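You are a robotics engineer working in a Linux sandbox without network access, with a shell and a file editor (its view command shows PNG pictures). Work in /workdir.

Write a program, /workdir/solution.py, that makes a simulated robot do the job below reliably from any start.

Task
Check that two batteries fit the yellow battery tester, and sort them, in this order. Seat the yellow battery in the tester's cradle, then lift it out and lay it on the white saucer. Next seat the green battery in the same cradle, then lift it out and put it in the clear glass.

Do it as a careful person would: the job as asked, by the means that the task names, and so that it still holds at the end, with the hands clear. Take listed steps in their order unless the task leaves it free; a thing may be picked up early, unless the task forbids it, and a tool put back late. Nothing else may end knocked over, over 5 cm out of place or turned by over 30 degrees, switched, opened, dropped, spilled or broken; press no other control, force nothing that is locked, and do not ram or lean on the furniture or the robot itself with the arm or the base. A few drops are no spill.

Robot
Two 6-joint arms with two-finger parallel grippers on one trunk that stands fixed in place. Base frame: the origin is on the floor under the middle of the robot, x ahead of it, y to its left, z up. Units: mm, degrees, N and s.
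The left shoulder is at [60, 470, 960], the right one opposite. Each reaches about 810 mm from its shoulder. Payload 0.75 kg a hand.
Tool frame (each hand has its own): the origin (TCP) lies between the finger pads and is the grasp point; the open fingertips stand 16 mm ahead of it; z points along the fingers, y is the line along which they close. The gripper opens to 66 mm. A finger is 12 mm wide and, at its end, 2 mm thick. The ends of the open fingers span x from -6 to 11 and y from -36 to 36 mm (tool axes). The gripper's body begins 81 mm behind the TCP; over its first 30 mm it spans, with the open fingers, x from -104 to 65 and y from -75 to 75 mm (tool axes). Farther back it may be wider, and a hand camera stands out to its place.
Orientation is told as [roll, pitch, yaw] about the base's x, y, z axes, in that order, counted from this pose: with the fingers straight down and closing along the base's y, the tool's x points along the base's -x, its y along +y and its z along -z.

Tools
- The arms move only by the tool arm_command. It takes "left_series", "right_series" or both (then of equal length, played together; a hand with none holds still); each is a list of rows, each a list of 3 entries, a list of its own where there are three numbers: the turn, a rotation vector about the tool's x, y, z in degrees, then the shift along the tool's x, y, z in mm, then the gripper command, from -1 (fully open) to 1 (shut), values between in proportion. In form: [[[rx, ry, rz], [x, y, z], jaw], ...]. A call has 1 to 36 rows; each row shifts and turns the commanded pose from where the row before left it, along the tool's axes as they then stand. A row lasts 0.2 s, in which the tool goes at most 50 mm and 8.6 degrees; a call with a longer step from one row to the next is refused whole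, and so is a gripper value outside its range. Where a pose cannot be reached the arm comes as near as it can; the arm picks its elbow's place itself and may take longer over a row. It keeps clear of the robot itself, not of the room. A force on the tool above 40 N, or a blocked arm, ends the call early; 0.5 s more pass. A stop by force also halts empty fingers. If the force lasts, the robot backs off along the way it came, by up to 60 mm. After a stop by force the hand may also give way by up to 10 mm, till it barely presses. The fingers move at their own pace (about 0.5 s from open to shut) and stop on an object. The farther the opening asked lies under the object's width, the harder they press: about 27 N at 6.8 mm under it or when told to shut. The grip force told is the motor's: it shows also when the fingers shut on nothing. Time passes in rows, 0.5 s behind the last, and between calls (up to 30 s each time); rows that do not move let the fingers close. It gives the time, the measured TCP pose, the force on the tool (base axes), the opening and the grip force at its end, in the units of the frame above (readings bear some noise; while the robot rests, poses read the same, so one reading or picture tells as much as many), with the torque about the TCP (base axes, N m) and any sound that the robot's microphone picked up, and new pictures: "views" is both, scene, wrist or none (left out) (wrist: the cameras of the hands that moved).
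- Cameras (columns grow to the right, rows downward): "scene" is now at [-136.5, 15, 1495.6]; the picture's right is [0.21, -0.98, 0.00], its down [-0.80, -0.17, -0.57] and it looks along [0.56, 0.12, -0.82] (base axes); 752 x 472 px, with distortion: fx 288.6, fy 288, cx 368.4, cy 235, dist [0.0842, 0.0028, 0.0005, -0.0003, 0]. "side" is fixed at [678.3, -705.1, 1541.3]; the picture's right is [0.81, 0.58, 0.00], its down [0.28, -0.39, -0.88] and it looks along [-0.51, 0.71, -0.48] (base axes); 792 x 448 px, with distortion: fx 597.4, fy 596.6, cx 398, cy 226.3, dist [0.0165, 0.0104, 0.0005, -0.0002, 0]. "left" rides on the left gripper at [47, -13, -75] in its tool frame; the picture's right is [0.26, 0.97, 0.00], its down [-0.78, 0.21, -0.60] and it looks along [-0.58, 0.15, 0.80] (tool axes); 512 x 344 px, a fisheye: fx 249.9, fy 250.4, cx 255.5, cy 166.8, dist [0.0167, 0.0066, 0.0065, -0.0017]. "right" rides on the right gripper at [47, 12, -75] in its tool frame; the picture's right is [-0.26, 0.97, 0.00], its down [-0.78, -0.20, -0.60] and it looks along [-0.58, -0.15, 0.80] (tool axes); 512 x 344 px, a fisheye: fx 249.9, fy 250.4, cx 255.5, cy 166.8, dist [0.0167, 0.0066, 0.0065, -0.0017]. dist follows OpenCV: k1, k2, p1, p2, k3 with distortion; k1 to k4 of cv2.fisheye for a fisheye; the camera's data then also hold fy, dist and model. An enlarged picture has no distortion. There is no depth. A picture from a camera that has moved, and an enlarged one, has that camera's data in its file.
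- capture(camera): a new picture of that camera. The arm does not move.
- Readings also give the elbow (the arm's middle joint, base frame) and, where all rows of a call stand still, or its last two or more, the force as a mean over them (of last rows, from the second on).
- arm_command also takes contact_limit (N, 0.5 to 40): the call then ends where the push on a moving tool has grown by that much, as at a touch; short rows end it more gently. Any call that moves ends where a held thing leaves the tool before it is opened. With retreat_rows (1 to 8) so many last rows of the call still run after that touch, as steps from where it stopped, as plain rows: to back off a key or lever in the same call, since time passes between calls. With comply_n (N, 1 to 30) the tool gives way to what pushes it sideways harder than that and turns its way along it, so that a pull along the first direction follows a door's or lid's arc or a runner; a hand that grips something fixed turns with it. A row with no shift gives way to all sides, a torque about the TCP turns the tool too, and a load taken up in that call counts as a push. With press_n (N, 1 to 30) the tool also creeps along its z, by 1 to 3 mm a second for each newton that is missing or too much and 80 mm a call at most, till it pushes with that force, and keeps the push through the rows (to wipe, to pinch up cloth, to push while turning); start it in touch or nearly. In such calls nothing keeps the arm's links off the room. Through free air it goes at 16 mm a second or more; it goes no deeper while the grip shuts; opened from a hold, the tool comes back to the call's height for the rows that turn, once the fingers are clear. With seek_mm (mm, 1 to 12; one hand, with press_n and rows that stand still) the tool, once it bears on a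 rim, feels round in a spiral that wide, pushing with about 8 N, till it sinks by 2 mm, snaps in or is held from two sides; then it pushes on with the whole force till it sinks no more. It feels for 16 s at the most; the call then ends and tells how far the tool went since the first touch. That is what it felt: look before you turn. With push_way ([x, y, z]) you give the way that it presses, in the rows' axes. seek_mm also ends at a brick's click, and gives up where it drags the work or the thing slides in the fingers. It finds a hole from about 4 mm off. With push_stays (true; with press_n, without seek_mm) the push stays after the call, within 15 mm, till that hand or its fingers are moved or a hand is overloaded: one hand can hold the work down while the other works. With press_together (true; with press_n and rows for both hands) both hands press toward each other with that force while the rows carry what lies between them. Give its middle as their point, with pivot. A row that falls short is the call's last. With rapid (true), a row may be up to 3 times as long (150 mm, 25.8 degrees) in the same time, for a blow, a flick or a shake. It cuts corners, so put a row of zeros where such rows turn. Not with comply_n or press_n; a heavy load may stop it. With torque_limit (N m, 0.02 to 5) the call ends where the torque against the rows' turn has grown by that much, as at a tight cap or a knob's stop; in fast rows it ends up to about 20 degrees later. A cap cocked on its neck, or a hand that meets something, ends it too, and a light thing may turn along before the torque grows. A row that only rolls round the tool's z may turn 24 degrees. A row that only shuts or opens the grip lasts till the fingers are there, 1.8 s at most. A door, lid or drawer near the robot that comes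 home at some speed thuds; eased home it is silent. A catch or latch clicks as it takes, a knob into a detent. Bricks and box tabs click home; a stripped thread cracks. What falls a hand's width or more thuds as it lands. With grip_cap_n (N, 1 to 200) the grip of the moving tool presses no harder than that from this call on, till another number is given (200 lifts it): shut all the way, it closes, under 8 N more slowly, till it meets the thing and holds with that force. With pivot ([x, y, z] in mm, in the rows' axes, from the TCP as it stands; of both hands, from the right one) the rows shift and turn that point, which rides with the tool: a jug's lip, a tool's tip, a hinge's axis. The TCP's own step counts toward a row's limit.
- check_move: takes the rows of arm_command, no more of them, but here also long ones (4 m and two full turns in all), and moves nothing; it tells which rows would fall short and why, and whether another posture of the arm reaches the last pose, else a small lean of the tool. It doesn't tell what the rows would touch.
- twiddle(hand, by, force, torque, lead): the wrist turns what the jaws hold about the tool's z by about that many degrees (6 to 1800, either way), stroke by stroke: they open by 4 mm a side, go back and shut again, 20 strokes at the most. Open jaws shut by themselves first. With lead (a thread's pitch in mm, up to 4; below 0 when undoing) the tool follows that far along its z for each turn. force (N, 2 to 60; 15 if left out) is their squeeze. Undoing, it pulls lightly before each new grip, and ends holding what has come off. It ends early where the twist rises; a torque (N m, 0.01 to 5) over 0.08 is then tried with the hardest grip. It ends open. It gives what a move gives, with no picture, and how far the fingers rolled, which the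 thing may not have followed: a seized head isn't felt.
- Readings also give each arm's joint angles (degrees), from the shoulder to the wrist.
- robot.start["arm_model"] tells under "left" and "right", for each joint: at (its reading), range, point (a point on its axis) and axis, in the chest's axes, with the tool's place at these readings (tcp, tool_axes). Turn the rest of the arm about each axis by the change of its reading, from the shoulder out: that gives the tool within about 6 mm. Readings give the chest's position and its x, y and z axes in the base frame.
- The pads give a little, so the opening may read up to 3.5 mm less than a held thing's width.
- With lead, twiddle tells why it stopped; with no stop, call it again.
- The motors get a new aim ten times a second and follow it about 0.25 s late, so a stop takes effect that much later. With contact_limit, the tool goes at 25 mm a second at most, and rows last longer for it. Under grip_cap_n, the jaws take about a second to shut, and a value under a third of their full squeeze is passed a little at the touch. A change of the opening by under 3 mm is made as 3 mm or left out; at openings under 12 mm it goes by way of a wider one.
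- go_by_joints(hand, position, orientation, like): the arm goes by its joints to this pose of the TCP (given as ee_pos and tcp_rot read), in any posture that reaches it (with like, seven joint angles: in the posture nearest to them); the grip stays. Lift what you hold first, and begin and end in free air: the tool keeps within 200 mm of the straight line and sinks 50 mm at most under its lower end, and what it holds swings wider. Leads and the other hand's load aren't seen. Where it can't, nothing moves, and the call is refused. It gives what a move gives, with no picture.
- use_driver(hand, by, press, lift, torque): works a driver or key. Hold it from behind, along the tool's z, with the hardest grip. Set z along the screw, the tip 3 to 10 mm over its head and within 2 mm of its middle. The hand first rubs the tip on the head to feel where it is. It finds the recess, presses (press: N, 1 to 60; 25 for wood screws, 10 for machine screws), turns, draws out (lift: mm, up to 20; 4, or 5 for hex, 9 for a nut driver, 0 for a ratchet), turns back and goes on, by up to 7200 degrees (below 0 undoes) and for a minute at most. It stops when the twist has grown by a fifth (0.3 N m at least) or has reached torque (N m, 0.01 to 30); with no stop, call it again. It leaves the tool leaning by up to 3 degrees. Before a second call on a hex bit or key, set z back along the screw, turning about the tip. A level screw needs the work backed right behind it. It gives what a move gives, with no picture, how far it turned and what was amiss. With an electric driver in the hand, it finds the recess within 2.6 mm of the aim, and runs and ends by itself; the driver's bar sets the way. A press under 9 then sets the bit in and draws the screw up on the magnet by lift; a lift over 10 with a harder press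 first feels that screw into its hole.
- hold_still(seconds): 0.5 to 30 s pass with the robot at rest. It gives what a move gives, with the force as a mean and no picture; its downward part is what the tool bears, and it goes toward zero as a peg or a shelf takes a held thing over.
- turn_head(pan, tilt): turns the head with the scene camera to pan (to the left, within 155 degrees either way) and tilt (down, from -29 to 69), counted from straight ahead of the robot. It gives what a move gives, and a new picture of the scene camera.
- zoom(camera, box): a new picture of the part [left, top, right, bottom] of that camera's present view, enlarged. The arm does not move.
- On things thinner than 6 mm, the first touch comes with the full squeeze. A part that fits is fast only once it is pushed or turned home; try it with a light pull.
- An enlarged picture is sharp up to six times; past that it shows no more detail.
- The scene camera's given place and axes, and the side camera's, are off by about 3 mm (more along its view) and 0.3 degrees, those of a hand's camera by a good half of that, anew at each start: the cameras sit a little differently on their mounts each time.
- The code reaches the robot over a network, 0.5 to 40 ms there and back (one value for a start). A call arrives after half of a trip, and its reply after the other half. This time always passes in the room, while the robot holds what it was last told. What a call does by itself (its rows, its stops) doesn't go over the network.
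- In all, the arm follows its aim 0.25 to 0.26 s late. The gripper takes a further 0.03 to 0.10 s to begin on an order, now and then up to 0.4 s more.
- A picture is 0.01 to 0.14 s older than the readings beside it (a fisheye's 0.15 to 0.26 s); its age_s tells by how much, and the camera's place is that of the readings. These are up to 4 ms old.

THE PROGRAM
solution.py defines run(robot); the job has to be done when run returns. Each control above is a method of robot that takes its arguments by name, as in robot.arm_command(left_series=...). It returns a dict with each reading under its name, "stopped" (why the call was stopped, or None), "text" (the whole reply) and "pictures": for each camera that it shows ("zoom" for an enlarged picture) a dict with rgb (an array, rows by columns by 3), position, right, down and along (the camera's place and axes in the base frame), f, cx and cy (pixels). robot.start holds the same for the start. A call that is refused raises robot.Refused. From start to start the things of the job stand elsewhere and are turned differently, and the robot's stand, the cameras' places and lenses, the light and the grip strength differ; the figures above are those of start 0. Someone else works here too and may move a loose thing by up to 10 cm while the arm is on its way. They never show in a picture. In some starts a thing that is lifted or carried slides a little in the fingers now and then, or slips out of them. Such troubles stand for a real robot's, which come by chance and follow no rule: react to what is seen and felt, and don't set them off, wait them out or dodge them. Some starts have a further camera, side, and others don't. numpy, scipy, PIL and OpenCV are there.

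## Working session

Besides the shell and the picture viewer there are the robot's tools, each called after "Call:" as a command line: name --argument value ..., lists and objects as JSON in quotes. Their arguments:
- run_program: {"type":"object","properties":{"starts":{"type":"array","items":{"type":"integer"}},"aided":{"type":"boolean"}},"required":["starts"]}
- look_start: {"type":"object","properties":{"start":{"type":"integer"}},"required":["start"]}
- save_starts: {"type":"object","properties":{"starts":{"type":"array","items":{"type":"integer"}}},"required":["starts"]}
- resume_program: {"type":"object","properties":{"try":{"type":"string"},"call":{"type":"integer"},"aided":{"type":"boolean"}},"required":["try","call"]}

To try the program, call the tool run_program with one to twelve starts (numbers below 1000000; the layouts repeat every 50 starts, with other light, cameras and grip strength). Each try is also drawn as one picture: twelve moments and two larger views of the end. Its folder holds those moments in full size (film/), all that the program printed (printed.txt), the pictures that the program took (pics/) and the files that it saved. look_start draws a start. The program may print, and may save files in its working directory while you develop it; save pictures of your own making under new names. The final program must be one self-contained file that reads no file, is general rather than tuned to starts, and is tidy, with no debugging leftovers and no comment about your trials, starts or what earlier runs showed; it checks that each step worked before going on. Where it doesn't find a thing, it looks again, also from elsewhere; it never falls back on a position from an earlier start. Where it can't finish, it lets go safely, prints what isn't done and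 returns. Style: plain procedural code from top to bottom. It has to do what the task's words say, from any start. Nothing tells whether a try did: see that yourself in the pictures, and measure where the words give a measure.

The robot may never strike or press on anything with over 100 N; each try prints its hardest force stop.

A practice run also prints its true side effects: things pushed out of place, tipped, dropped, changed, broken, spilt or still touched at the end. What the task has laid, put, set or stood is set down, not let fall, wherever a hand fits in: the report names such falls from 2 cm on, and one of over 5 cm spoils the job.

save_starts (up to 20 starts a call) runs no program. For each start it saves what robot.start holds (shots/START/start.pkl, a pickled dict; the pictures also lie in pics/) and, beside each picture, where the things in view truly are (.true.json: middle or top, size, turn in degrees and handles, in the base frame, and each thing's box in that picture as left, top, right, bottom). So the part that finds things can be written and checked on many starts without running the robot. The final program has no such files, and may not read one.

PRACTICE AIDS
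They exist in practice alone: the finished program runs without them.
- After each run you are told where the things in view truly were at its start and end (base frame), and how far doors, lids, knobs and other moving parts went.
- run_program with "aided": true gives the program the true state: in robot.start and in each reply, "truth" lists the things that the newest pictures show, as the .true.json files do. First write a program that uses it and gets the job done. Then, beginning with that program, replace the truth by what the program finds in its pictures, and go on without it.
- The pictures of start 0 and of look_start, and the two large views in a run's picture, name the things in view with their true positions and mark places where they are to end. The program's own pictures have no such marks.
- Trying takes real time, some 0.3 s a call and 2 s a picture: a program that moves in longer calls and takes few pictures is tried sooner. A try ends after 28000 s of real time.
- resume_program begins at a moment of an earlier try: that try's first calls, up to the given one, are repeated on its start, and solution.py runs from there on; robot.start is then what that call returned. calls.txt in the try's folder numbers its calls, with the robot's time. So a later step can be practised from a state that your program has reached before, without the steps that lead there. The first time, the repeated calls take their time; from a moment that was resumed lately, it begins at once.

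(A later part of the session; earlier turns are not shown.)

```bash
cd /workdir && wc -l core.py dev.py && sed -n 1,420p core.py
```

```text
 1286 core.py
   63 dev.py
 1349 total
"""Seat two batteries in the tester in turn, then put the yellow one on the saucer and the green one in the glass.

The head camera finds the things. Their outlines are then fitted in enlarged pictures, and one Kalman filter keeps
their poses together with the errors of the joints and of the cameras' mounts. Lengths are in mm, angles in degrees,
and a pose is a 4 x 4 matrix.
"""
from itertools import product
from types import SimpleNamespace

import cv2
import numpy as np
from numpy.linalg import inv, norm
from scipy.ndimage import map_coordinates
from scipy.spatial.transform import Rotation

HANDS = ("left", "right")
SIDES = {"left": 1, "right": -1}
BATTERIES = ("yellow battery", "green battery")
THINGS = ("tester", "saucer", "glass") + BATTERIES
STATES = HANDS + THINGS + ("scene camera", "left camera", "right camera")
JOINTS = [0, 1, 3, 4, 5, 6]
ELBOW, WRIST = 2, 4

COUNTER = 880.0
# Where the tester is looked for, in the base's axes, and where the other things are, in the tester's.
ROBOT_AREA, COUNTER_AREA = ((160, 820), (-400, 560)), ((-180, 240), (-400, 400))
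# Where the left hand goes to look round: x and y from the middle of the area's near edge, height, and turn of the wrist.
LOOKOUTS = ((130, -20, 200, -35), (130, -150, 150, -40), (150, 150, 190, -115), (130, 270, 170, -60))
BATTERY_RADIUS, BATTERY_HALF = 6.9, 24.2
GLASS_HEIGHT, GLASS_FLOOR, GLASS_RIM, GLASS_FLOOR_RADIUS, GLASS_WALL = 92.0, 12.0, 33.6, 25.5, 3.6
SAUCER_RADII, SAUCER_HEIGHTS = (0, 36, 48, 70), (5, 5, 15, 18)

# The tester's parts about the middle of the cradle's floor: middle, half size, rounding, edge directions, yellow or not.
TESTER_PARTS = (
    ((37.9, 0, -9), (60, 45, 9), 4.9, (0, 1), 1),
    ((12, 0, 2.1), (2, 26, 2.1), 1.5, (1,), -1),
    ((-12, 0, 2.1), (2, 26, 2.1), 1.5, (1,), -1),
    ((0, 30.9, 7), (14, 3, 0.1), 0, (0,), -1),
    ((0, -30.9, 7), (14, 3, 0.1), 0, (0,), -1),
    ((40, 0, 1.9), (8, 17, 1.9), 1, (0, 1), -1),
    ((75, 0, 0.2), (12, 32, 0.1), 0, (0, 1), -1),
)
TESTER_BODY = np.array([(x, y, z) for z in (-18, 2.5) for y in (-45, 45) for x in (-22.1, 97.9)])
TESTER_HEIGHT, RAIL_HEIGHT = 18.0, 4.8

# Sections of a finger in the tool frame: z, x from and to, y from and to (counted from half the opening).
FINGER = ((16, -1.3, 8.6, -0.15, 1.5), (-28, -17.5, 17.2, 4.3, 21.3), (-39, -22, 20, 5, 25), (-46, -31, 31, 4, 26),
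          (-58, -30, 30, 4, 26))
# Boxes round the rail, the two camera housings and the wrist, in the tool frame.
HAND_BODY = (((-32, -78, -100), (14, 78, -76)), ((-108, -24, -135), (-55, 24, -92)), ((44, -24, -94), (66, 24, -72)),
             ((-40, -28, -200), (22, 28, -100)))
LINK_RADIUS = 20.0
GRIP_POINT = np.array([3.5, 0, 12])
FINGERS_DOWN = np.diag([-1.0, 1, -1, 1])
APPROACH_GAP, CRADLE_GAP, RELEASE_GAP, LOOSE_GAP = 27.0, 23.0, 18.5, 16.5
# How far the hand may roll about a battery's axis; in the wide rolls its lower finger scoops along the ground.
SLIGHT_ROLLS, WIDE_ROLLS = (0, -7, 7, -15, 15), (-20, 20, -25, 25, -30, 30, -35, 35, -40, 40)
# Reaches from the shoulder to the wrist, and to a battery that a leaning hand can still take.
EASY_REACH, LONG_REACH, FULL_REACH, LEANING_REACH = 552.0, 588.0, 604.0, 612.0
# With a straighter elbow the joints' friction alone reads as a force that stops the arm.
ELBOW_LIMIT, WRIST_LIMIT = 44.0, 120.0
FRICTION = np.array([0.15, 1.1, 0.35, 0.1, 0.2, 0.15])
LEAST_STEP = np.array([0.05, 0.1, 0.2, 0.1, 0.08, 0.2])
JOINT_DOUBT = np.array([1.2, 1, 1, 2.5, 2, 2.5])
MOUNT_DOUBT = (2, 2, 3, 0.2, 0.2, 0.2)
NUDGE = (2, 2, 0, 0, 0, 1.5)
ATTEMPTS = 14


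# ---------------------------------------------------------------- geometry

def pose(shift=(0, 0, 0), turn=(0, 0, 0)):
    matrix = np.eye(4)
    matrix[:3, :3] = cv2.Rodrigues(np.radians(np.array(turn, float)))[0]
    matrix[:3, 3] = shift
    return matrix


def twist(matrix):
    """Shift and rotation vector of a pose."""
    return np.r_[matrix[:3, 3], Rotation.from_matrix(matrix[:3, :3]).as_rotvec(degrees=True)]


def apply(matrix, points):
    return np.asarray(points, float) @ matrix[:3, :3].T + matrix[:3, 3]


def unit(vectors):
    return vectors / (norm(vectors, axis=-1, keepdims=True) + 1e-12)


def heading_of(vector):
    return np.degrees(np.arctan2(vector[1], vector[0]))


def raised(matrix, height):
    return pose((0, 0, height)) @ matrix


def box_corners(low, high):
    return np.array([(x, y, z) for z in (low[2], high[2]) for y in (low[1], high[1]) for x in (low[0], high[0])], float)


def fill(corners, counts):
    """A grid of points through the solid with these eight corners."""
    x, y, z = (np.linspace((1, 0), (0, 1), count) for count in counts)
    return np.einsum("ak,bj,ci,kjid->abcd", z, y, x, corners.reshape(2, 2, 2, 3)).reshape(-1, 3)


def finger_solids(gap, sections=FINGER):
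    return [np.array([(x, side * (gap / 2 + y), z) for z, *bounds in pair for y in bounds[2:] for x in bounds[:2]])
            for pair in zip(sections, sections[1:]) for side in (1, -1)]


def hand_points(gap):
    fingers = finger_solids(gap)
    return np.vstack([fill(solid, (3, 2, 30)) for solid in fingers[:2]] + [fill(solid, (3, 2, 3)) for solid in fingers[2:]]
                     + [fill(box_corners(*box), (3, 7, 3)) for box in HAND_BODY])


def battery_points():
    angles = np.radians(np.arange(0, 360, 30))
    return np.array([(x, 7 * np.cos(a), 7 * np.sin(a)) for x in (-25, 0, 25) for a in angles])


# ---------------------------------------------------------------- outlines: points and outward normals, seen from an eye

def solid_outline(corners, rounding, directions, eye):
    points, normals = [], []
    for direction, index in product(directions, range(8)):
        if index >> direction & 1:
            continue
        first, last = corners[index], corners[index | 1 << direction]
        normal = unit(np.cross(last - first, first - eye))
        depths = (corners - first) @ normal
        if depths.max() > 1e-6 and depths.min() < -1e-6:
            continue
        normal = -normal * np.sign(depths.sum())
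        inset = 1.3 * unit(last - first)
        edge = np.linspace(first + inset, last - inset, int(norm(last - first) / 2.4))
        points.append(edge + rounding * normal)
        normals.append(np.tile(normal, (len(edge), 1)))
    return np.vstack(points), np.vstack(normals)


def ring_outline(radius, height, thickness, sides, eye):
    angles = np.radians(np.arange(0, 360, 5))
    radial = np.c_[np.cos(angles), np.sin(angles), 0 * angles]
    circle = radius * radial + (0, 0, height)
    normals = unit(np.cross(circle - eye, np.cross((0, 0, 1), radial)))
    return [(circle + side * thickness / 2 * normals, side * normals) for side in sides]


def battery_outline(eye):
    axis = np.array([1.0, 0, 0])
    toward = unit(eye * (0, 1, 1))
    across = np.cross(axis, toward)
    grazing = np.arccos(min(1, BATTERY_RADIUS / norm(eye[1:])))
    pieces = []
    for side in (1, -1):
        normal = np.cos(grazing) * toward + side * np.sin(grazing) * across
        line = np.outer(np.linspace(2 - BATTERY_HALF, BATTERY_HALF - 2, 20), axis)
        pieces.append((line + BATTERY_RADIUS * normal, np.tile(normal, (20, 1))))
        angles = np.linspace(-1.1, 1.1, 10) + (np.pi if side * eye[0] > BATTERY_HALF else 0)
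        radial = np.outer(np.cos(angles), toward) + np.outer(np.sin(angles), across)
        arc = side * BATTERY_HALF * axis + (BATTERY_RADIUS - 0.3) * radial
        normals = unit(np.cross(np.cross(axis, radial), arc - eye))
        pieces.append((arc, normals * np.sign(side * normals[:, :1])))
    return pieces


def outline(name, eye, gap=0):
    if name == "tester":
        pieces = []
        for middle, half, rounding, directions, sign in TESTER_PARTS:
            inner = np.array(half) - rounding
            points, normals = solid_outline(box_corners(middle - inner, middle + inner), rounding, directions, eye)
            pieces.append((points, sign * normals))
    elif name == "glass":
        pieces = ring_outline(GLASS_RIM, GLASS_HEIGHT - 0.8, GLASS_WALL, (1, -1), eye)
    elif name == "saucer":
        pieces = ring_outline(SAUCER_RADII[-1] - 0.7, SAUCER_HEIGHTS[-1] - 1, 2, (1,), eye)
    elif name == "fingers":
        pieces = [solid_outline(solid, 0, (0, 2), eye) for solid in finger_solids(gap, FINGER[:2])]
        pieces = [(points[points[:, 2] > -20], normals[points[:, 2] > -20]) for points, normals in pieces]
    else:
        pieces = battery_outline(eye)
    return np.vstack([points for points, _ in pieces]), np.vstack([normals for _, normals in pieces])


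# ---------------------------------------------------------------- pictures

def told_pose(picture):
    matrix = pose(picture["position"])
    matrix[:3, :3] = Rotation.from_matrix(np.c_[picture["right"], picture["down"], picture["along"]]).as_matrix()
    return matrix


def pixels(picture, points):
    """Where points that are given in the camera's frame show in its picture."""
    flat = points[:, :2] / np.maximum(points[:, 2:], 1)
    radius = norm(flat, axis=1, keepdims=True) + 1e-9
    if picture.get("model") == "fisheye":
        angle = np.arctan(radius)
        flat = flat * angle / radius * np.polyval([*picture["dist"][::-1], 1], angle ** 2)
    elif picture.get("model") == "radial":
        flat = flat * np.polyval([picture["dist"][1], picture["dist"][0], 1], radius ** 2)
    return flat * (picture["f"], picture.get("fy", picture["f"])) + (picture["cx"], picture["cy"])


def sample(image, places, outside=np.nan):
    return map_coordinates(image, [places[..., 1], places[..., 0]], order=1, cval=outside)


def log_colours(rgb):
    return np.log(cv2.GaussianBlur(rgb.astype(np.float32), (0, 0), 0.7) + 5)


def likeness(rgb, name, scale):
    """How much each pixel looks like the thing: about 1 on it and 0 round it. The scale is in pixels to a millimetre."""
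    red, green, blue = cv2.split(log_colours(rgb))
    if name in ("tester", "yellow battery"):
        return np.clip(np.minimum((green - blue - 0.4) / 0.6, (0.56 - red + green) / 0.12), 0, 1.1)
    if name == "green battery":
        return np.clip(np.minimum((green - red + 0.15) / 0.6, (green - blue + 0.05) / 0.2), 0, 1)
    if name == "fingers":
        return np.clip((np.log(130) - red) / 0.8, 0, 1)
    pale = np.clip(1.2 - abs(blue - red + 0.1) / 0.5, 0, 1) * np.clip((red - np.log(45)) / 0.6, 0, 1)
    if name == "saucer":
        return pale
    width = int(7 * scale) | 1
    ridge = cv2.morphologyEx(blue, cv2.MORPH_TOPHAT, np.ones((width, width)))
    return np.clip((ridge - 0.03) / 0.2, 0, 1) * np.minimum(1.5 * pale, 1)


def drawn_outline(picture, view, name, gap):
    """The outline's points, their pixels, their normals in the picture and the pixels to a millimetre."""
    points, normals = outline(name, inv(view)[:3, 3], gap)
    places = pixels(picture, apply(view, points))
    outward = pixels(picture, apply(view, points + normals)) - places
    return points, places, unit(outward), np.median(norm(outward, axis=1))


def slide_outline(picture, colour, view, name, gap, span):
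    """The view, shifted across the line of sight to where the outline matches best."""
    points, places, outward, scale = drawn_outline(picture, view, name, gap)
    steps = np.linspace(-span, span, 2 * int(span) + 1) * scale
    shifts = np.array(list(product(steps, steps)))[:, None]
    contrast = sample(colour, places - 1.7 * scale * outward + shifts) - sample(colour, places + 1.7 * scale * outward + shifts)
    nearness = 1 - 0.3 * (norm(shifts, axis=2) / steps[-1]) ** 2
    shift = shifts[np.nansum(contrast * nearness, axis=1).argmax(), 0]
    middle = apply(view, points.mean(axis=0))
    ways = unit(np.array([np.cross((0, 1, 0), middle), np.cross(middle, (1, 0, 0))]))
    rates = pixels(picture, middle + ways) - pixels(picture, middle[None])
    return pose(np.linalg.solve(rates.T, shift) @ ways) @ view


def find_edges(colour, channels, places, outward, reach):
    """How far out from each place the thing's colour ends, and whether it does."""
    steps = np.arange(-reach - 2, reach + 2.01, 0.5)
    lines = places[:, None] + steps[:, None] * outward[:, None]
    profile = sample(colour, lines)
    drop = np.nan_to_num(profile[:, :-8] - profile[:, 8:])
    steep = np.nan_to_num(profile[:, 3:-5] - profile[:, 5:-3])
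    best = ((drop + steep) * (1 - 0.4 * abs(steps[4:-4]) / reach)).argmax(axis=1)
    rows = np.arange(len(places))
    shades = np.stack([sample(channel, lines, 0) for channel in channels], axis=-1)
    change = np.einsum("ijk,ik->ij", np.diff(shades, axis=1), shades[rows, best + 8] - shades[rows, best])
    between = steps[:-1] + 0.25
    near = abs(between - steps[best + 4][:, None]) < 2.3
    weights = np.maximum(change, 0) * np.maximum(np.nan_to_num(-np.diff(profile)), 0) ** 2 * near + 1e-9
    return weights @ between / weights.sum(axis=1), drop[rows, best] > 0.22


def fit_outline(picture, colour, expected, spread, name, gap, least_shown):
    """Fit the thing's pose near the expected view: its change, the covariance left and the share of edges that agree."""
    span = np.clip(4 * np.sqrt(np.linalg.eigvalsh(spread[:3, :3])[-1]), 4, 25)
    change = np.r_[twist(inv(expected) @ slide_outline(picture, colour, expected, name, gap, span)), 0]
    channels = cv2.split(cv2.GaussianBlur(picture["rgb"].astype(np.float32), (0, 0), 0.6))
    # The seventh unknown is how far blur puts all edges out of place.
    prior = np.diag([0.0] * 6 + [4.0])
    prior[:6, :6] = inv(spread)
    for reach in (3, 2, 1.2, 0.8, 0.8):
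        points, places, outward, scale = drawn_outline(picture, expected @ pose(change[:3], change[3:6]), name, gap)
        reach = max(2.5, round(reach * scale))
        offsets, found = find_edges(colour, channels, places, outward, reach)
        for _ in range(3):
            trials = change + np.vstack([np.zeros(7), 0.01 * np.eye(7)])
            misses = np.array([((pixels(picture, apply(expected @ pose(trial[:3], trial[3:6]), points)) - places)
                                * outward).sum(axis=1) + trial[6] - offsets for trial in trials])
            slopes = 100 * (misses[1:] - misses[0])
            weights = found / (1 + (5 * misses[0] / reach) ** 2)
            information = slopes * weights @ slopes.T + prior
            change = change - np.linalg.solve(information, slopes @ (weights * misses[0]) + prior @ change)
    agree = found & (abs(misses[0]) < max(1.2, 0.45 * scale))
    shown = np.isfinite(sample(colour, places + 2 * outward) + sample(colour, places - 2 * outward))
    return change[:6], inv(information)[:6, :6], agree.sum() / max(shown.sum(), least_shown * len(points))


# ---------------------------------------------------------------- the arms' kinematics

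def chain(model, joints):
    """The tool's pose in the chest's frame, and a point on each joint's axis with its direction."""
    moved, points, axes = np.eye(4), [], []
    for index, angle in zip(JOINTS, joints):
        axis, point = unit(np.array(model["axis"][index])), np.array(model["point"][index])
        points.append(apply(moved, point))
        axes.append(moved[:3, :3] @ axis)
        turn = pose(turn=axis * (angle - model["at"][index]))
        turn[:3, 3] = point - turn[:3, :3] @ point
        moved = moved @ turn
    return moved, np.array(points), np.array(axes)


def forward(arm, joints):
    return arm.chest @ chain(arm.model, joints)[0] @ arm.tool


def stretch(arm, target):
    """The way from the shoulder to the wrist."""
    return apply(target, arm.wrist) - arm.shoulder


def inverse(arm, target, guess, locked=()):
    """The joint angles near the guess for a tool pose, or for the nearest pose within reach.

    Locked joints keep their angles, and the tool leans instead.
    """
    way = stretch(arm, target)
    joints, target = np.array(guess, float), inv(arm.chest) @ pose(unit(way) * min(0, FULL_REACH - norm(way))) @ target
    lever = 20 if locked else 200
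    for _ in range(40):
        moved, points, axes = chain(arm.model, joints)
        tool = moved @ arm.tool
        error = np.r_[target[:3, 3] - tool[:3, 3], lever * np.radians(twist(target @ inv(tool))[3:])]
        slopes = np.c_[np.cross(axes, tool[:3, 3] - points), lever * axes]
        slopes[list(locked)] = 0
        step = np.degrees(np.linalg.solve(slopes @ slopes.T + 4 * np.eye(6), slopes @ error))
        joints += step / max(1, abs(step).max() / 25)
        joints[ELBOW] = max(joints[ELBOW], 18)
        if abs(step).max() < 0.05:
            break
    return joints


def posture(arm, target):
    """The true joint angles for a tool pose, with the elbow up and the forearm untwisted."""
    moved, points, axes = chain(arm.model, (0, 20, 70, 0, 80, 0))
    waist = heading_of(target[:3, 3] - apply(arm.chest, points[1])) * np.sign(axes[0, 2])
    joints = np.array([waist, 20, 70, 0, 80, 0])
    turn = inv(forward(arm, joints)) @ target
    joints[5] = heading_of(turn[:, 0]) * np.sign(axes[5] @ (moved @ arm.tool)[:3, 2])
    joints = inverse(arm, target, joints)
    joints[5] = (joints[5] + 180) % 360 - 180
    return joints


def read_pose(reply, hand):
    matrix = pose(reply[hand + "_ee_pos"])
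    matrix[:3, :3] = Rotation.from_euler("xyz", reply[hand + "_tcp_rot"], degrees=True).as_matrix()
    return matrix @ FINGERS_DOWN


# ---------------------------------------------------------------- what is known of the arms, the cameras and the things

def slot(name):
    return slice(6 * STATES.index(name), 6 * STATES.index(name) + 6)


def doubt(world, name, deviations):
    world.covariance[slot(name), slot(name)] += np.diag(np.square(deviations))


def assume(world, name, frame, deviations):
    world.frames[name] = frame
    world.covariance[slot(name), :] = world.covariance[:, slot(name)] = 0
    doubt(world, name, deviations)


def new_world(robot):
    start = robot.start
    world = SimpleNamespace(robot=robot, arms={}, frames={}, holder={}, tested=set(), dropped=set(), just_seen=set(),
                            counter=np.eye(4), area=ROBOT_AREA, bare_tester=None, lenses=dict(start["pictures"]),
                            covariance=np.zeros([6 * len(STATES)] * 2))
    for hand in HANDS:
        model = start["arm_model"][hand]
        arm = SimpleNamespace(model=model, chest=pose(start["chest position"]), tool=pose(model["tcp"]),
                              errors=np.zeros(6), sag=np.zeros(6), chosen=[], troublesome=[],
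                              gap=start[hand + "_finger_gap"], asked_gap=start[hand + "_finger_gap"])
        arm.tool[:3, :3] = Rotation.from_matrix(np.array(model["tool_axes"]).T).as_matrix()
        arm.shoulder = apply(arm.chest, model["point"][1])
        arm.wrist = apply(inv(arm.tool), model["point"][5])
        arm.joints = inverse(arm, read_pose(start, hand), np.array(start[hand + "_joint angles"])[JOINTS])
        arm.aim = arm.joints.copy()
        world.arms[hand] = arm
        doubt(world, hand, JOINT_DOUBT)
        mount = inv(read_pose(start, hand)) @ told_pose(start["pictures"][hand])
        assume(world, hand + " camera", mount, MOUNT_DOUBT)
    return world


def tool_pose(world, hand, change=0):
    arm = world.arms[hand]
    return forward(arm, arm.joints + arm.errors + change)


def frame_of(world, name, change):
    return world.frames[name] @ pose(*change[slot(name)].reshape(2, 3))


def camera_pose(world, camera, change):
    mount = told_pose(world.lenses[camera]) if camera == "scene" else tool_pose(world, camera, change[slot(camera)])
    return mount @ frame_of(world, camera + " camera", change)


def view_of(world, camera, name, change=np.zeros(6 * len(STATES))):
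    """The thing's pose in the camera's frame, if the estimate were changed by so much."""
    if name == "fingers":
        return inv(frame_of(world, camera + " camera", change))
    view = inv(camera_pose(world, camera, change))
```

```bash
cd /workdir && sed -n 420,860p core.py
```

```text
    view = inv(camera_pose(world, camera, change))
    return view if name == "room" else view @ frame_of(world, name, change)


def silhouette(picture, solids):
    """The pixels that these convex solids cover; their corners are given in the camera's frame."""
    mask = np.zeros(picture["rgb"].shape[:2], np.uint8)
    for solid in solids:
        if solid[:, 2].min() > 1:
            cv2.fillConvexPoly(mask, cv2.convexHull(np.round(pixels(picture, solid)).astype(np.int32)), 1)
    return cv2.dilate(mask, np.ones((5, 5))) > 0


def hidden_pixels(world, picture, camera, name):
    """Where the arms or a held battery cover the thing."""
    solids = []
    for hand, arm in world.arms.items():
        parts = finger_solids(arm.gap) if name != "fingers" else []
        parts += [apply(world.frames[held], battery_points()) for held in world.holder
                  if world.holder[held] == hand and held != name]
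        if camera == "scene":
            parts += [box_corners(*box) for box in HAND_BODY]
            joints = apply(arm.chest, chain(arm.model, arm.joints + arm.errors)[1][1:])
            cubes = [box_corners(joint - LINK_RADIUS, joint + LINK_RADIUS) for joint in joints]
            solids += [np.vstack(link) for link in zip(cubes, cubes[1:])]
        if camera in ("scene", hand):
            solids += [apply(tool_pose(world, hand), part) for part in parts]
    room = view_of(world, camera, "room")
    return silhouette(picture, [apply(room, solid) for solid in solids])


def tester_change(world, picture, scale):
    """How much each pixel of a head camera's picture differs from the bare tester; below 0 where it is only shaded."""
    bare, bare_view = world.bare_tester
    view = view_of(world, "scene", "tester")
    marks = np.float32([pixels(bare, apply(bare_view, TESTER_BODY[4:])), pixels(picture, apply(view, TESTER_BODY[4:]))])
    now = log_colours(picture["rgb"])
    then = cv2.warpPerspective(log_colours(bare["rgb"]), cv2.getPerspectiveTransform(*marks), now.shape[1::-1])
    yellow = likeness(picture["rgb"], "tester", scale)
    top = silhouette(picture, [apply(view, TESTER_BODY[4:])]) & (yellow > 0.8)
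    if top.any():
        then += np.median((now - then)[top], axis=0)
    slack = np.ones((3, 3))
    red, _, blue = cv2.split(now - np.clip(now, cv2.erode(then, slack), cv2.dilate(then, slack)))
    change = np.clip(2 * red + 1.4 * np.maximum(abs(blue - red) - 0.15, 0), -1, 2)
    near = np.minimum(5 * cv2.GaussianBlur(np.maximum(change, 0), (0, 0), 6 * scale), 1)
    return np.minimum(change + near * (yellow - 1), 1)


def colour_of(world, picture, camera, name, scale):
    """The likeness to the thing, unknown where it is hidden or cannot be told from the tester."""
    colour = likeness(picture["rgb"], name, scale)
    if name == "yellow battery":
        body = silhouette(picture, [apply(view_of(world, camera, "tester"), TESTER_BODY)])
        comparable = camera == "scene" and (camera, "tester") in world.just_seen
        colour[body] = tester_change(world, picture, scale)[body] if comparable else np.nan
    colour[hidden_pixels(world, picture, camera, name)] = np.nan
    return colour


def measure(world, picture, camera, name):
    """Correct the estimate by the thing's outline in this picture; False if the thing is not where it is expected."""
    expected = view_of(world, camera, name)
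    if unit(expected[:3, 3])[2] < 0.35:
        return False
    size = len(world.covariance)
    slopes = np.zeros((6, size))
    for state in {camera, camera + " camera", name} & set(STATES):
        for index in range(size)[slot(state)]:
            slopes[:, index] = 100 * twist(inv(expected) @ view_of(world, camera, name, 0.01 * np.eye(size)[index]))
    eye = inv(expected)[:3, 3]
    depth_doubt, turn_doubt = {"tester": (0.003, 0.25), "fingers": (0.002, 0.2)}.get(name, (0.008, 0.8))
    spread = slopes @ world.covariance @ slopes.T + np.diag([0.25 ** 2] * 3 + [turn_doubt ** 2] * 3)
    spread[:3, :3] += np.outer(eye, eye) * depth_doubt ** 2
    gap = world.arms[camera].gap if camera in HANDS else 0
    colour = colour_of(world, picture, camera, name, drawn_outline(picture, expected, name, gap)[3])
    change, left_over, share = fit_outline(picture, colour, expected, spread, name, gap, 0.4 if camera in HANDS else 0.7)
    if share < (0.72 if name == "fingers" else 0.5) or change @ inv(spread) @ change > 40:
        return False
    gain = world.covariance @ slopes.T @ inv(spread)
    world.covariance -= gain @ (spread - left_over) @ gain.T
    correction = gain @ change
    for hand, arm in world.arms.items():
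        arm.errors = arm.errors + correction[slot(hand)]
    for state in world.frames:
        world.frames[state] = frame_of(world, state, correction)
    world.just_seen.add((camera, name))
    return True


def enlarge(world, camera, points):
    """An enlarged picture of these points (given in the camera's frame), at most six times."""
    lens = world.lenses[camera]
    size = np.array(lens["rgb"].shape[1::-1])
    places = np.clip(pixels(lens, points), 0, size)
    half = np.clip(np.ptp(places, axis=0) / 2 + (20 if camera in HANDS else 4), size / 12, size / 2)
    middle = np.clip((places.min(axis=0) + places.max(axis=0)) / 2, half, size - half)
    box = [int(round(edge)) for edge in (*(middle - half), *(middle + half))]
    return world.robot.zoom(camera=camera, box=box)["pictures"]["zoom"]


def look(world, camera, *names):
    """Measure these things in one picture; tells for each whether it was seen where it is expected."""
    gap = world.arms[camera].gap if camera in HANDS else 0
    views = [view_of(world, camera, name) for name in names]
    points = [apply(view, outline(name, inv(view)[:3, 3], gap)[0]) for name, view in zip(names, views)]
    picture = enlarge(world, camera, np.vstack(points))
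    return [measure(world, picture, camera, name) for name in names]


# ---------------------------------------------------------------- finding things

def face_counter(world):
    way = np.r_[np.mean(ROBOT_AREA, axis=1), COUNTER] - world.lenses["scene"]["position"]
    pan, tilt = np.degrees([np.arctan2(way[1], way[0]), np.arctan2(-way[2], norm(way[:2]))])
    world.lenses["scene"] = world.robot.turn_head(pan=float(pan), tilt=float(tilt))["pictures"]["scene"]
    assume(world, "scene camera", np.eye(4), (3, 3, 6, 0.35, 0.35, 0.35))


def ground(world, places, parts=TESTER_PARTS):
    """How high the counter, the saucer or the tester is at each place."""
    heights = np.full(len(places), COUNTER)
    if "saucer" in world.frames:
        radius = norm(places[:, :2] - world.frames["saucer"][:2, 3], axis=1)
        heights += np.interp(radius, SAUCER_RADII, SAUCER_HEIGHTS, right=0)
    if "tester" in world.frames:
        local = apply(inv(world.frames["tester"]), np.c_[places[:, :2], heights])
        for middle, half, *_ in parts:
            heights[np.all(abs(local - middle)[:, :2] < half[:2], axis=1)] = COUNTER + TESTER_HEIGHT + middle[2] + half[2]
    return heights


def pattern(name):
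    """Points of a thing, seen from above, that have its colour, and points beside them that have not."""
    if name == "tester":
        top = fill(TESTER_BODY, (80, 60, 1))
        fitted = np.any([np.all(abs(top - middle)[:, :2] < half[:2], axis=1) for middle, half, *_ in TESTER_PARTS[1:]], axis=0)
        return top[~fitted], top[fitted]
    points, normals = outline(name, np.array([1.0, 1, 2000]))
    return points - 1.8 * normals, points + 3 * normals


def likely_places(world, picture, camera, name):
    """The poses at which the picture looks most like the thing, best first."""
    foot, level, turns = {"tester": (TESTER_HEIGHT, TESTER_HEIGHT, range(0, 360, 5)), "glass": (0, GLASS_HEIGHT, [0]),
                          "saucer": (0, SAUCER_HEIGHTS[-1], [0])}.get(name, (BATTERY_RADIUS, BATTERY_RADIUS, range(0, 180, 10)))
    room = view_of(world, camera, "room")
    scale = 0.8 * picture["f"] / (inv(room)[2, 3] - COUNTER - level)
    colour = np.nan_to_num(colour_of(world, picture, camera, name, np.clip(scale, 0.5, 5)))
    x, y = apply(world.counter, np.dstack(np.meshgrid(*(range(*span) for span in world.area), 0))).T[:2]
    relief = cv2.dilate(ground(world, np.c_[x.ravel(), y.ravel()], TESTER_PARTS[:1]).reshape(x.shape), np.ones((11, 11)))
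    base = relief if name in BATTERIES else np.full(x.shape, COUNTER)
    plane = apply(room, np.c_[x.ravel(), y.ravel(), base.ravel() + level])
    from_above = sample(colour, pixels(picture, plane), 0).reshape(x.shape)
    inside, outside = pattern(name)
    radius, scores = int(norm(np.vstack([inside, outside])[:, :2], axis=1).max()) + 2, []
    for turn in turns:
        kernel = np.zeros((2 * radius + 1, 2 * radius + 1), np.float32)
        for points, weight in ((inside, 1), (outside, -1)):
            cells = np.round(apply(pose(turn=(0, 0, turn)), points)).astype(int) + radius
            np.add.at(kernel, (cells[:, 0], cells[:, 1]), weight / len(points))
        scores.append(cv2.filter2D(from_above, -1, kernel, borderType=cv2.BORDER_CONSTANT))
    best, best_turn = np.max(scores, axis=0), np.argmax(scores, axis=0)
    if name == "glass":
        best[relief > COUNTER] = 0
    if name in world.frames and name not in BATTERIES:
        best[np.hypot(x - world.frames[name][0, 3], y - world.frames[name][1, 3]) > 220] = 0
    places = []
    while len(places) < 4 and best.max() > 0.2:
        cell = np.unravel_index(best.argmax(), best.shape)
        heading = heading_of(world.counter[:, 0]) + turns[best_turn[cell]]
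        places.append(pose((x[cell], y[cell], base[cell] + foot), (0, 0, heading)))
        best[np.hypot(x - x[cell], y - y[cell]) < max(12, radius / 4)] = 0
    return places


def shift_doubt(name):
    return np.array([5, 5, 0, 0, 0, 0 if name in ("glass", "saucer") else 5])


def revisit(world, camera, name):
    """Whether the thing shows about where it was."""
    if name not in world.frames:
        return False
    if (camera, name) not in world.just_seen:
        doubt(world, name, shift_doubt(name))
        look(world, camera, name)
    return (camera, name) in world.just_seen


def search(world, camera, name):
    """Look for the thing on all of the counter that the camera sees; False if it does not show."""
    if camera == "scene":
        area = box_corners(*zip(*world.area, (COUNTER, COUNTER + GLASS_HEIGHT)))
        picture = enlarge(world, camera, apply(view_of(world, camera, "room") @ world.counter, area))
    else:
        picture = world.robot.capture(camera=camera)["pictures"][camera]
    frames, covariance = dict(world.frames), world.covariance.copy()
    for place in likely_places(world, picture, camera, name):
        assume(world, name, place, shift_doubt(name) + (1, 1, 0.2, 0.05, 0.05, 0.01))
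        if look(world, camera, name)[0]:
            return True
    world.frames, world.covariance = frames, covariance
    return False


def keep_track(world, *names):
    """Bring the places of these things up to date, as far as the head camera sees them now."""
    for name in names:
        if not revisit(world, "scene", name):
            search(world, "scene", name)


def go_to_lookout(world, hand, lookout):
    """Go there, unless the other hand is in the way."""
    x, y, height, turn = lookout
    place = world.area[0][0] + x, np.mean(world.area[1]) + SIDES[hand] * y, COUNTER + height
    target = overlooking(world, hand, apply(world.counter, place), turn)
    if all(SIDES[hand] * (target - tool_pose(world, other))[1, 3] > 240 for other in HANDS if other != hand):
        travel(world, hand, target)


def shows(world, hand, name):
    """Whether the head's camera or the hand's sees the thing now, in its place or elsewhere."""
    if name in BATTERIES:
        keep_track(world, "tester")
    return any(way(world, camera, name) for way in (revisit, search) for camera in ("scene", hand))


def locate(world, hand, name):
    """Make sure where the thing is now; if it does not show, move the hand and look again."""
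    for lookout in LOOKOUTS:
        if shows(world, hand, name):
            return
        go_to_lookout(world, hand, lookout)
    if shows(world, hand, name):
        return
    stand_back(world, hand)
    if not shows(world, hand, name):
        raise LookupError(f"the {name} is not to be seen")


def insist(world, hand, name, seen):
    """End this attempt if the thing was not seen in its place, once it is found anew."""
    if not seen:
        locate(world, hand, name)
        raise RuntimeError(f"the {name} was not where it had been seen")


# ---------------------------------------------------------------- room for the hand

def distances(world, points, leave_out=()):
    """About how far each point is from the counter and the things on it."""
    nearest = points[:, 2] - COUNTER
    for name in set(THINGS) & set(world.frames) - set(world.holder) - set(leave_out):
        local = apply(inv(world.frames[name]), points)
        radius = norm(local[:, :2], axis=1)
        if name == "tester":
            apart = np.min([np.c_[abs(local - middle)[:, :2] - half[:2], local[:, 2] - middle[2] - half[2]].max(axis=1)
                            for middle, half, *_ in TESTER_PARTS], axis=0)
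        elif name == "saucer":
            apart = np.maximum(radius - SAUCER_RADII[-1], local[:, 2] - np.interp(radius, SAUCER_RADII, SAUCER_HEIGHTS))
        elif name == "glass":
            apart = np.maximum(radius - GLASS_RIM - GLASS_WALL, local[:, 2] - GLASS_HEIGHT)
        else:
            apart = np.maximum(abs(local[:, 0]) - BATTERY_HALF, norm(local[:, 1:], axis=1) - BATTERY_RADIUS)
        nearest = np.minimum(nearest, apart)
    return nearest


def overreach(world, points):
    """How far the points go beyond the working part of the counter, toward the wall."""
    return max(0, apply(inv(world.counter), points)[:, 0].max() - world.area[0][1] + 70)


def distance_from(world, hand, place):
    """How far the place is from that arm's shoulder, seen from above."""
    return norm((place - world.arms[hand].shoulder)[:2])


def awkwardness(world, hand, target, points, leave_out):
    """A cost for a pose: too little room, reaching far over the counter, a stretched arm, or mishaps in such a pose."""
    arm = world.arms[hand]
    reach = norm(stretch(arm, target))
    if reach > LONG_REACH:
        return np.inf
    placed = apply(target, points)
    room = distances(world, placed, leave_out)
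    if room.min() < -10:
        return np.inf
    lack = max(0, (np.clip((FINGER[0][0] - points[:, 2]) / 4, 0, 20) - room).max())
    crowding = max(0, 130 - norm(placed[:, :2] - arm.shoulder[:2], axis=1).min())
    mishaps = sum(norm(twist(inv(earlier) @ target)) < 20 for earlier in arm.troublesome)
    return (2 * lack + 0.3 * lack ** 2 + crowding + 0.5 * overreach(world, placed) + 0.5 * max(0, reach - EASY_REACH)
            + 15 * max(0, mishaps - 1))


def choose(world, hand, options, gap, leave_out=()):
    """The tool pose of the cheapest of the options (cost, tool pose) that the arm can take."""
    arm, points = world.arms[hand], hand_points(gap)
    rated = sorted(((cost + awkwardness(world, hand, target, points, leave_out), target) for cost, target in options),
                   key=lambda option: option[0])
    best = np.inf, None
    for cost, target in rated:
        if cost >= best[0]:
            break
        joints = posture(arm, target)
        cost += 0.02 * abs(joints[5] - arm.joints[5])
        if abs(joints[5]) < 165 and 15 < joints[WRIST] < WRIST_LIMIT and abs(joints[3]) < 100 and cost < best[0]:
            best = cost, target
    if best[1] is None:
        raise RuntimeError("the hand cannot get to the place")
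    arm.chosen = [best[1]]
    return best[1]


# ---------------------------------------------------------------- moving

def play(world, hand, aims, gap=None):
    """Send the motors through these joint aims and wait for the arm to rest."""
    arm = world.arms[hand]
    arm.asked_gap = arm.asked_gap if gap is None else gap
    jaw = float(np.clip(1 - arm.asked_gap / 33, -1, 1))
    steps = [arm.aim]
    for aim in aims:
        step = twist(inv(forward(arm, steps[-1])) @ forward(arm, aim))
        steps += list(np.linspace(steps[-1], aim, 2 + int(max(norm(step[:3]) / 40, norm(step[3:]) / 7.5)))[1:])
    steps += [steps[-1]] * 3
    world.just_seen.clear()
    for first in range(0, len(steps) - 1, 36):
        part = steps[first:first + 37]
        moves = [twist(inv(forward(arm, before)) @ forward(arm, after)) for before, after in zip(part, part[1:])]
        reply = world.robot.arm_command(**{hand + "_series": [[move[3:].tolist(), move[:3].tolist(), jaw] for move in moves]})
        joints = inverse(arm, read_pose(reply, hand), np.array(reply[hand + "_joint angles"])[JOINTS])
        doubt(world, hand, 0.025 * np.sqrt(abs(joints - arm.joints)))
        arm.aim, arm.joints, arm.gap = part[-1], joints, reply[hand + "_finger_gap"]
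        trouble = reply["stopped"] or ("out of reach" if "out of reach" in reply["text"] else None)
        if trouble:
            arm.aim = joints
        for name in [name for name in world.holder if world.holder[name] == hand and arm.gap < 7]:
            del world.holder[name], world.frames[name]
            world.dropped.add(name)
            trouble = f"the {name} slipped out of the fingers"
        if trouble:
            raise RuntimeError(trouble)


def within_limits(arm, joints):
    """These true joint angles, with the tool leaning where they would stretch the elbow or fold the wrist too far."""
    allowed = joints.copy()
    allowed[ELBOW] = max(joints[ELBOW], min(ELBOW_LIMIT, arm.joints[ELBOW]) + arm.errors[ELBOW])
    allowed[WRIST] = min(joints[WRIST], WRIST_LIMIT + arm.errors[WRIST])
    locked = list(np.flatnonzero(allowed != joints))
    return inverse(arm, forward(arm, joints), allowed, locked) if locked else joints


def follow(world, hand, path):
    """Move through these true joint angles, aiming each motor past them by the lag that its friction makes."""
    arm = world.arms[hand]
    reached, stroke, aims = arm.joints, np.zeros(6), []
    for joints in path:
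        step = within_limits(arm, joints) - arm.errors - reached
        step[(abs(step) < LEAST_STEP) & (step * stroke <= 0)] = 0
        stroke = np.where(stroke * step < 0, step, stroke + step)
        reached = reached + step
        aims.append(reached + arm.sag + np.sign(stroke) * FRICTION)
    play(world, hand, aims)
    lag = arm.aim - arm.joints
    moved = np.sign(stroke) * (stroke + arm.joints - reached) > 0.1
    arm.sag = np.where(moved, lag - np.sign(stroke) * FRICTION, np.clip(arm.sag, lag - FRICTION, lag + FRICTION))


def miss_of(world, hand, target):
    return apply(target, GRIP_POINT) - apply(tool_pose(world, hand), GRIP_POINT)


def go_straight(world, hand, target, pace=5.0, stiff=True):
    """Go to a nearby pose in a straight line, by about so many millimetres a row.

    With a stiff elbow this is more exact, as the elbow moves in jerks.
    """
    arm, here = world.arms[hand], tool_pose(world, hand)
    way, path = twist(inv(here) @ target), [arm.joints + arm.errors]
    count = 1 + int(max(norm(way[:3]) / pace, norm(way[3:]) / 4))
    for share in np.arange(1, count + 1) / count:
        path.append(inverse(arm, here @ pose(share * way[:3], share * way[3:]), path[-1], [ELBOW] if stiff else []))
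    follow(world, hand, path[1:])


def line_up(world, hand, target, tolerance):
    """Shift sideways until the fingertips are over their place in the target."""
    for _ in range(4):
        miss = miss_of(world, hand, target)
        if norm(miss[:2]) < tolerance:
            break
        go_straight(world, hand, raised(target, -miss[2]), pace=2)


def lower(world, hand, target, tolerance, slack=4):
    """Come down gently on a pose from just above it, with a second push if the hand stays too high."""
    line_up(world, hand, target, tolerance)
    go_straight(world, hand, target, pace=2)
    if miss_of(world, hand, target)[2] < -slack:
        go_straight(world, hand, raised(target, 1), pace=2)


def hovering(world, hand, target, height):
    """The pose from which the hand comes down so far to the target with a stiff elbow."""
    arm = world.arms[hand]
    return forward(arm, inverse(arm, raised(target, height), posture(arm, target), [ELBOW]))


def overlooking(world, hand, place, turn):
    """A pose at the place's height with the fingers pointing at the counter under it; the turn is mirrored on the right."""
    arm, height = world.arms[hand], place[2] - COUNTER
    foot = pose((*place[:2], COUNTER), (0, 0, heading_of(place - arm.shoulder)))
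    for lean in range(0, 51, 5):
        slant = pose((-height * np.tan(np.radians(lean)), 0, height), (0, -lean, 0))
        target = foot @ slant @ pose(turn=(0, 0, SIDES[hand] * turn)) @ FINGERS_DOWN
        if norm(stretch(arm, target)) < EASY_REACH:
            break
    return target


def rise(world, hand, height, stiff=True):
    go_straight(world, hand, raised(tool_pose(world, hand), height), 6, stiff)


def crossing(arm, start, end, level, detour):
    """Joint angles from one pose to the other, with the fingertips no lower than the level and bowed out by the detour."""
    first, last = inverse(arm, start, arm.joints), posture(arm, end)
    count = 2 + int(max((norm(end[:3, 3] - start[:3, 3]) + norm(detour)) / 16, abs(last - first).max() / 5, 2))
    path = []
    for share in np.interp(np.arange(count + 3), (0, 2, count, count + 2), (0, 1, count - 1, count)) / count:
        joints = first + share * (last - first)
        between = forward(arm, joints)
        shift = detour * np.sin(np.pi * share) + (0, 0, max(0, level - apply(between, GRIP_POINT)[2]))
        path.append(inverse(arm, pose(shift) @ between, joints))
    return path
```

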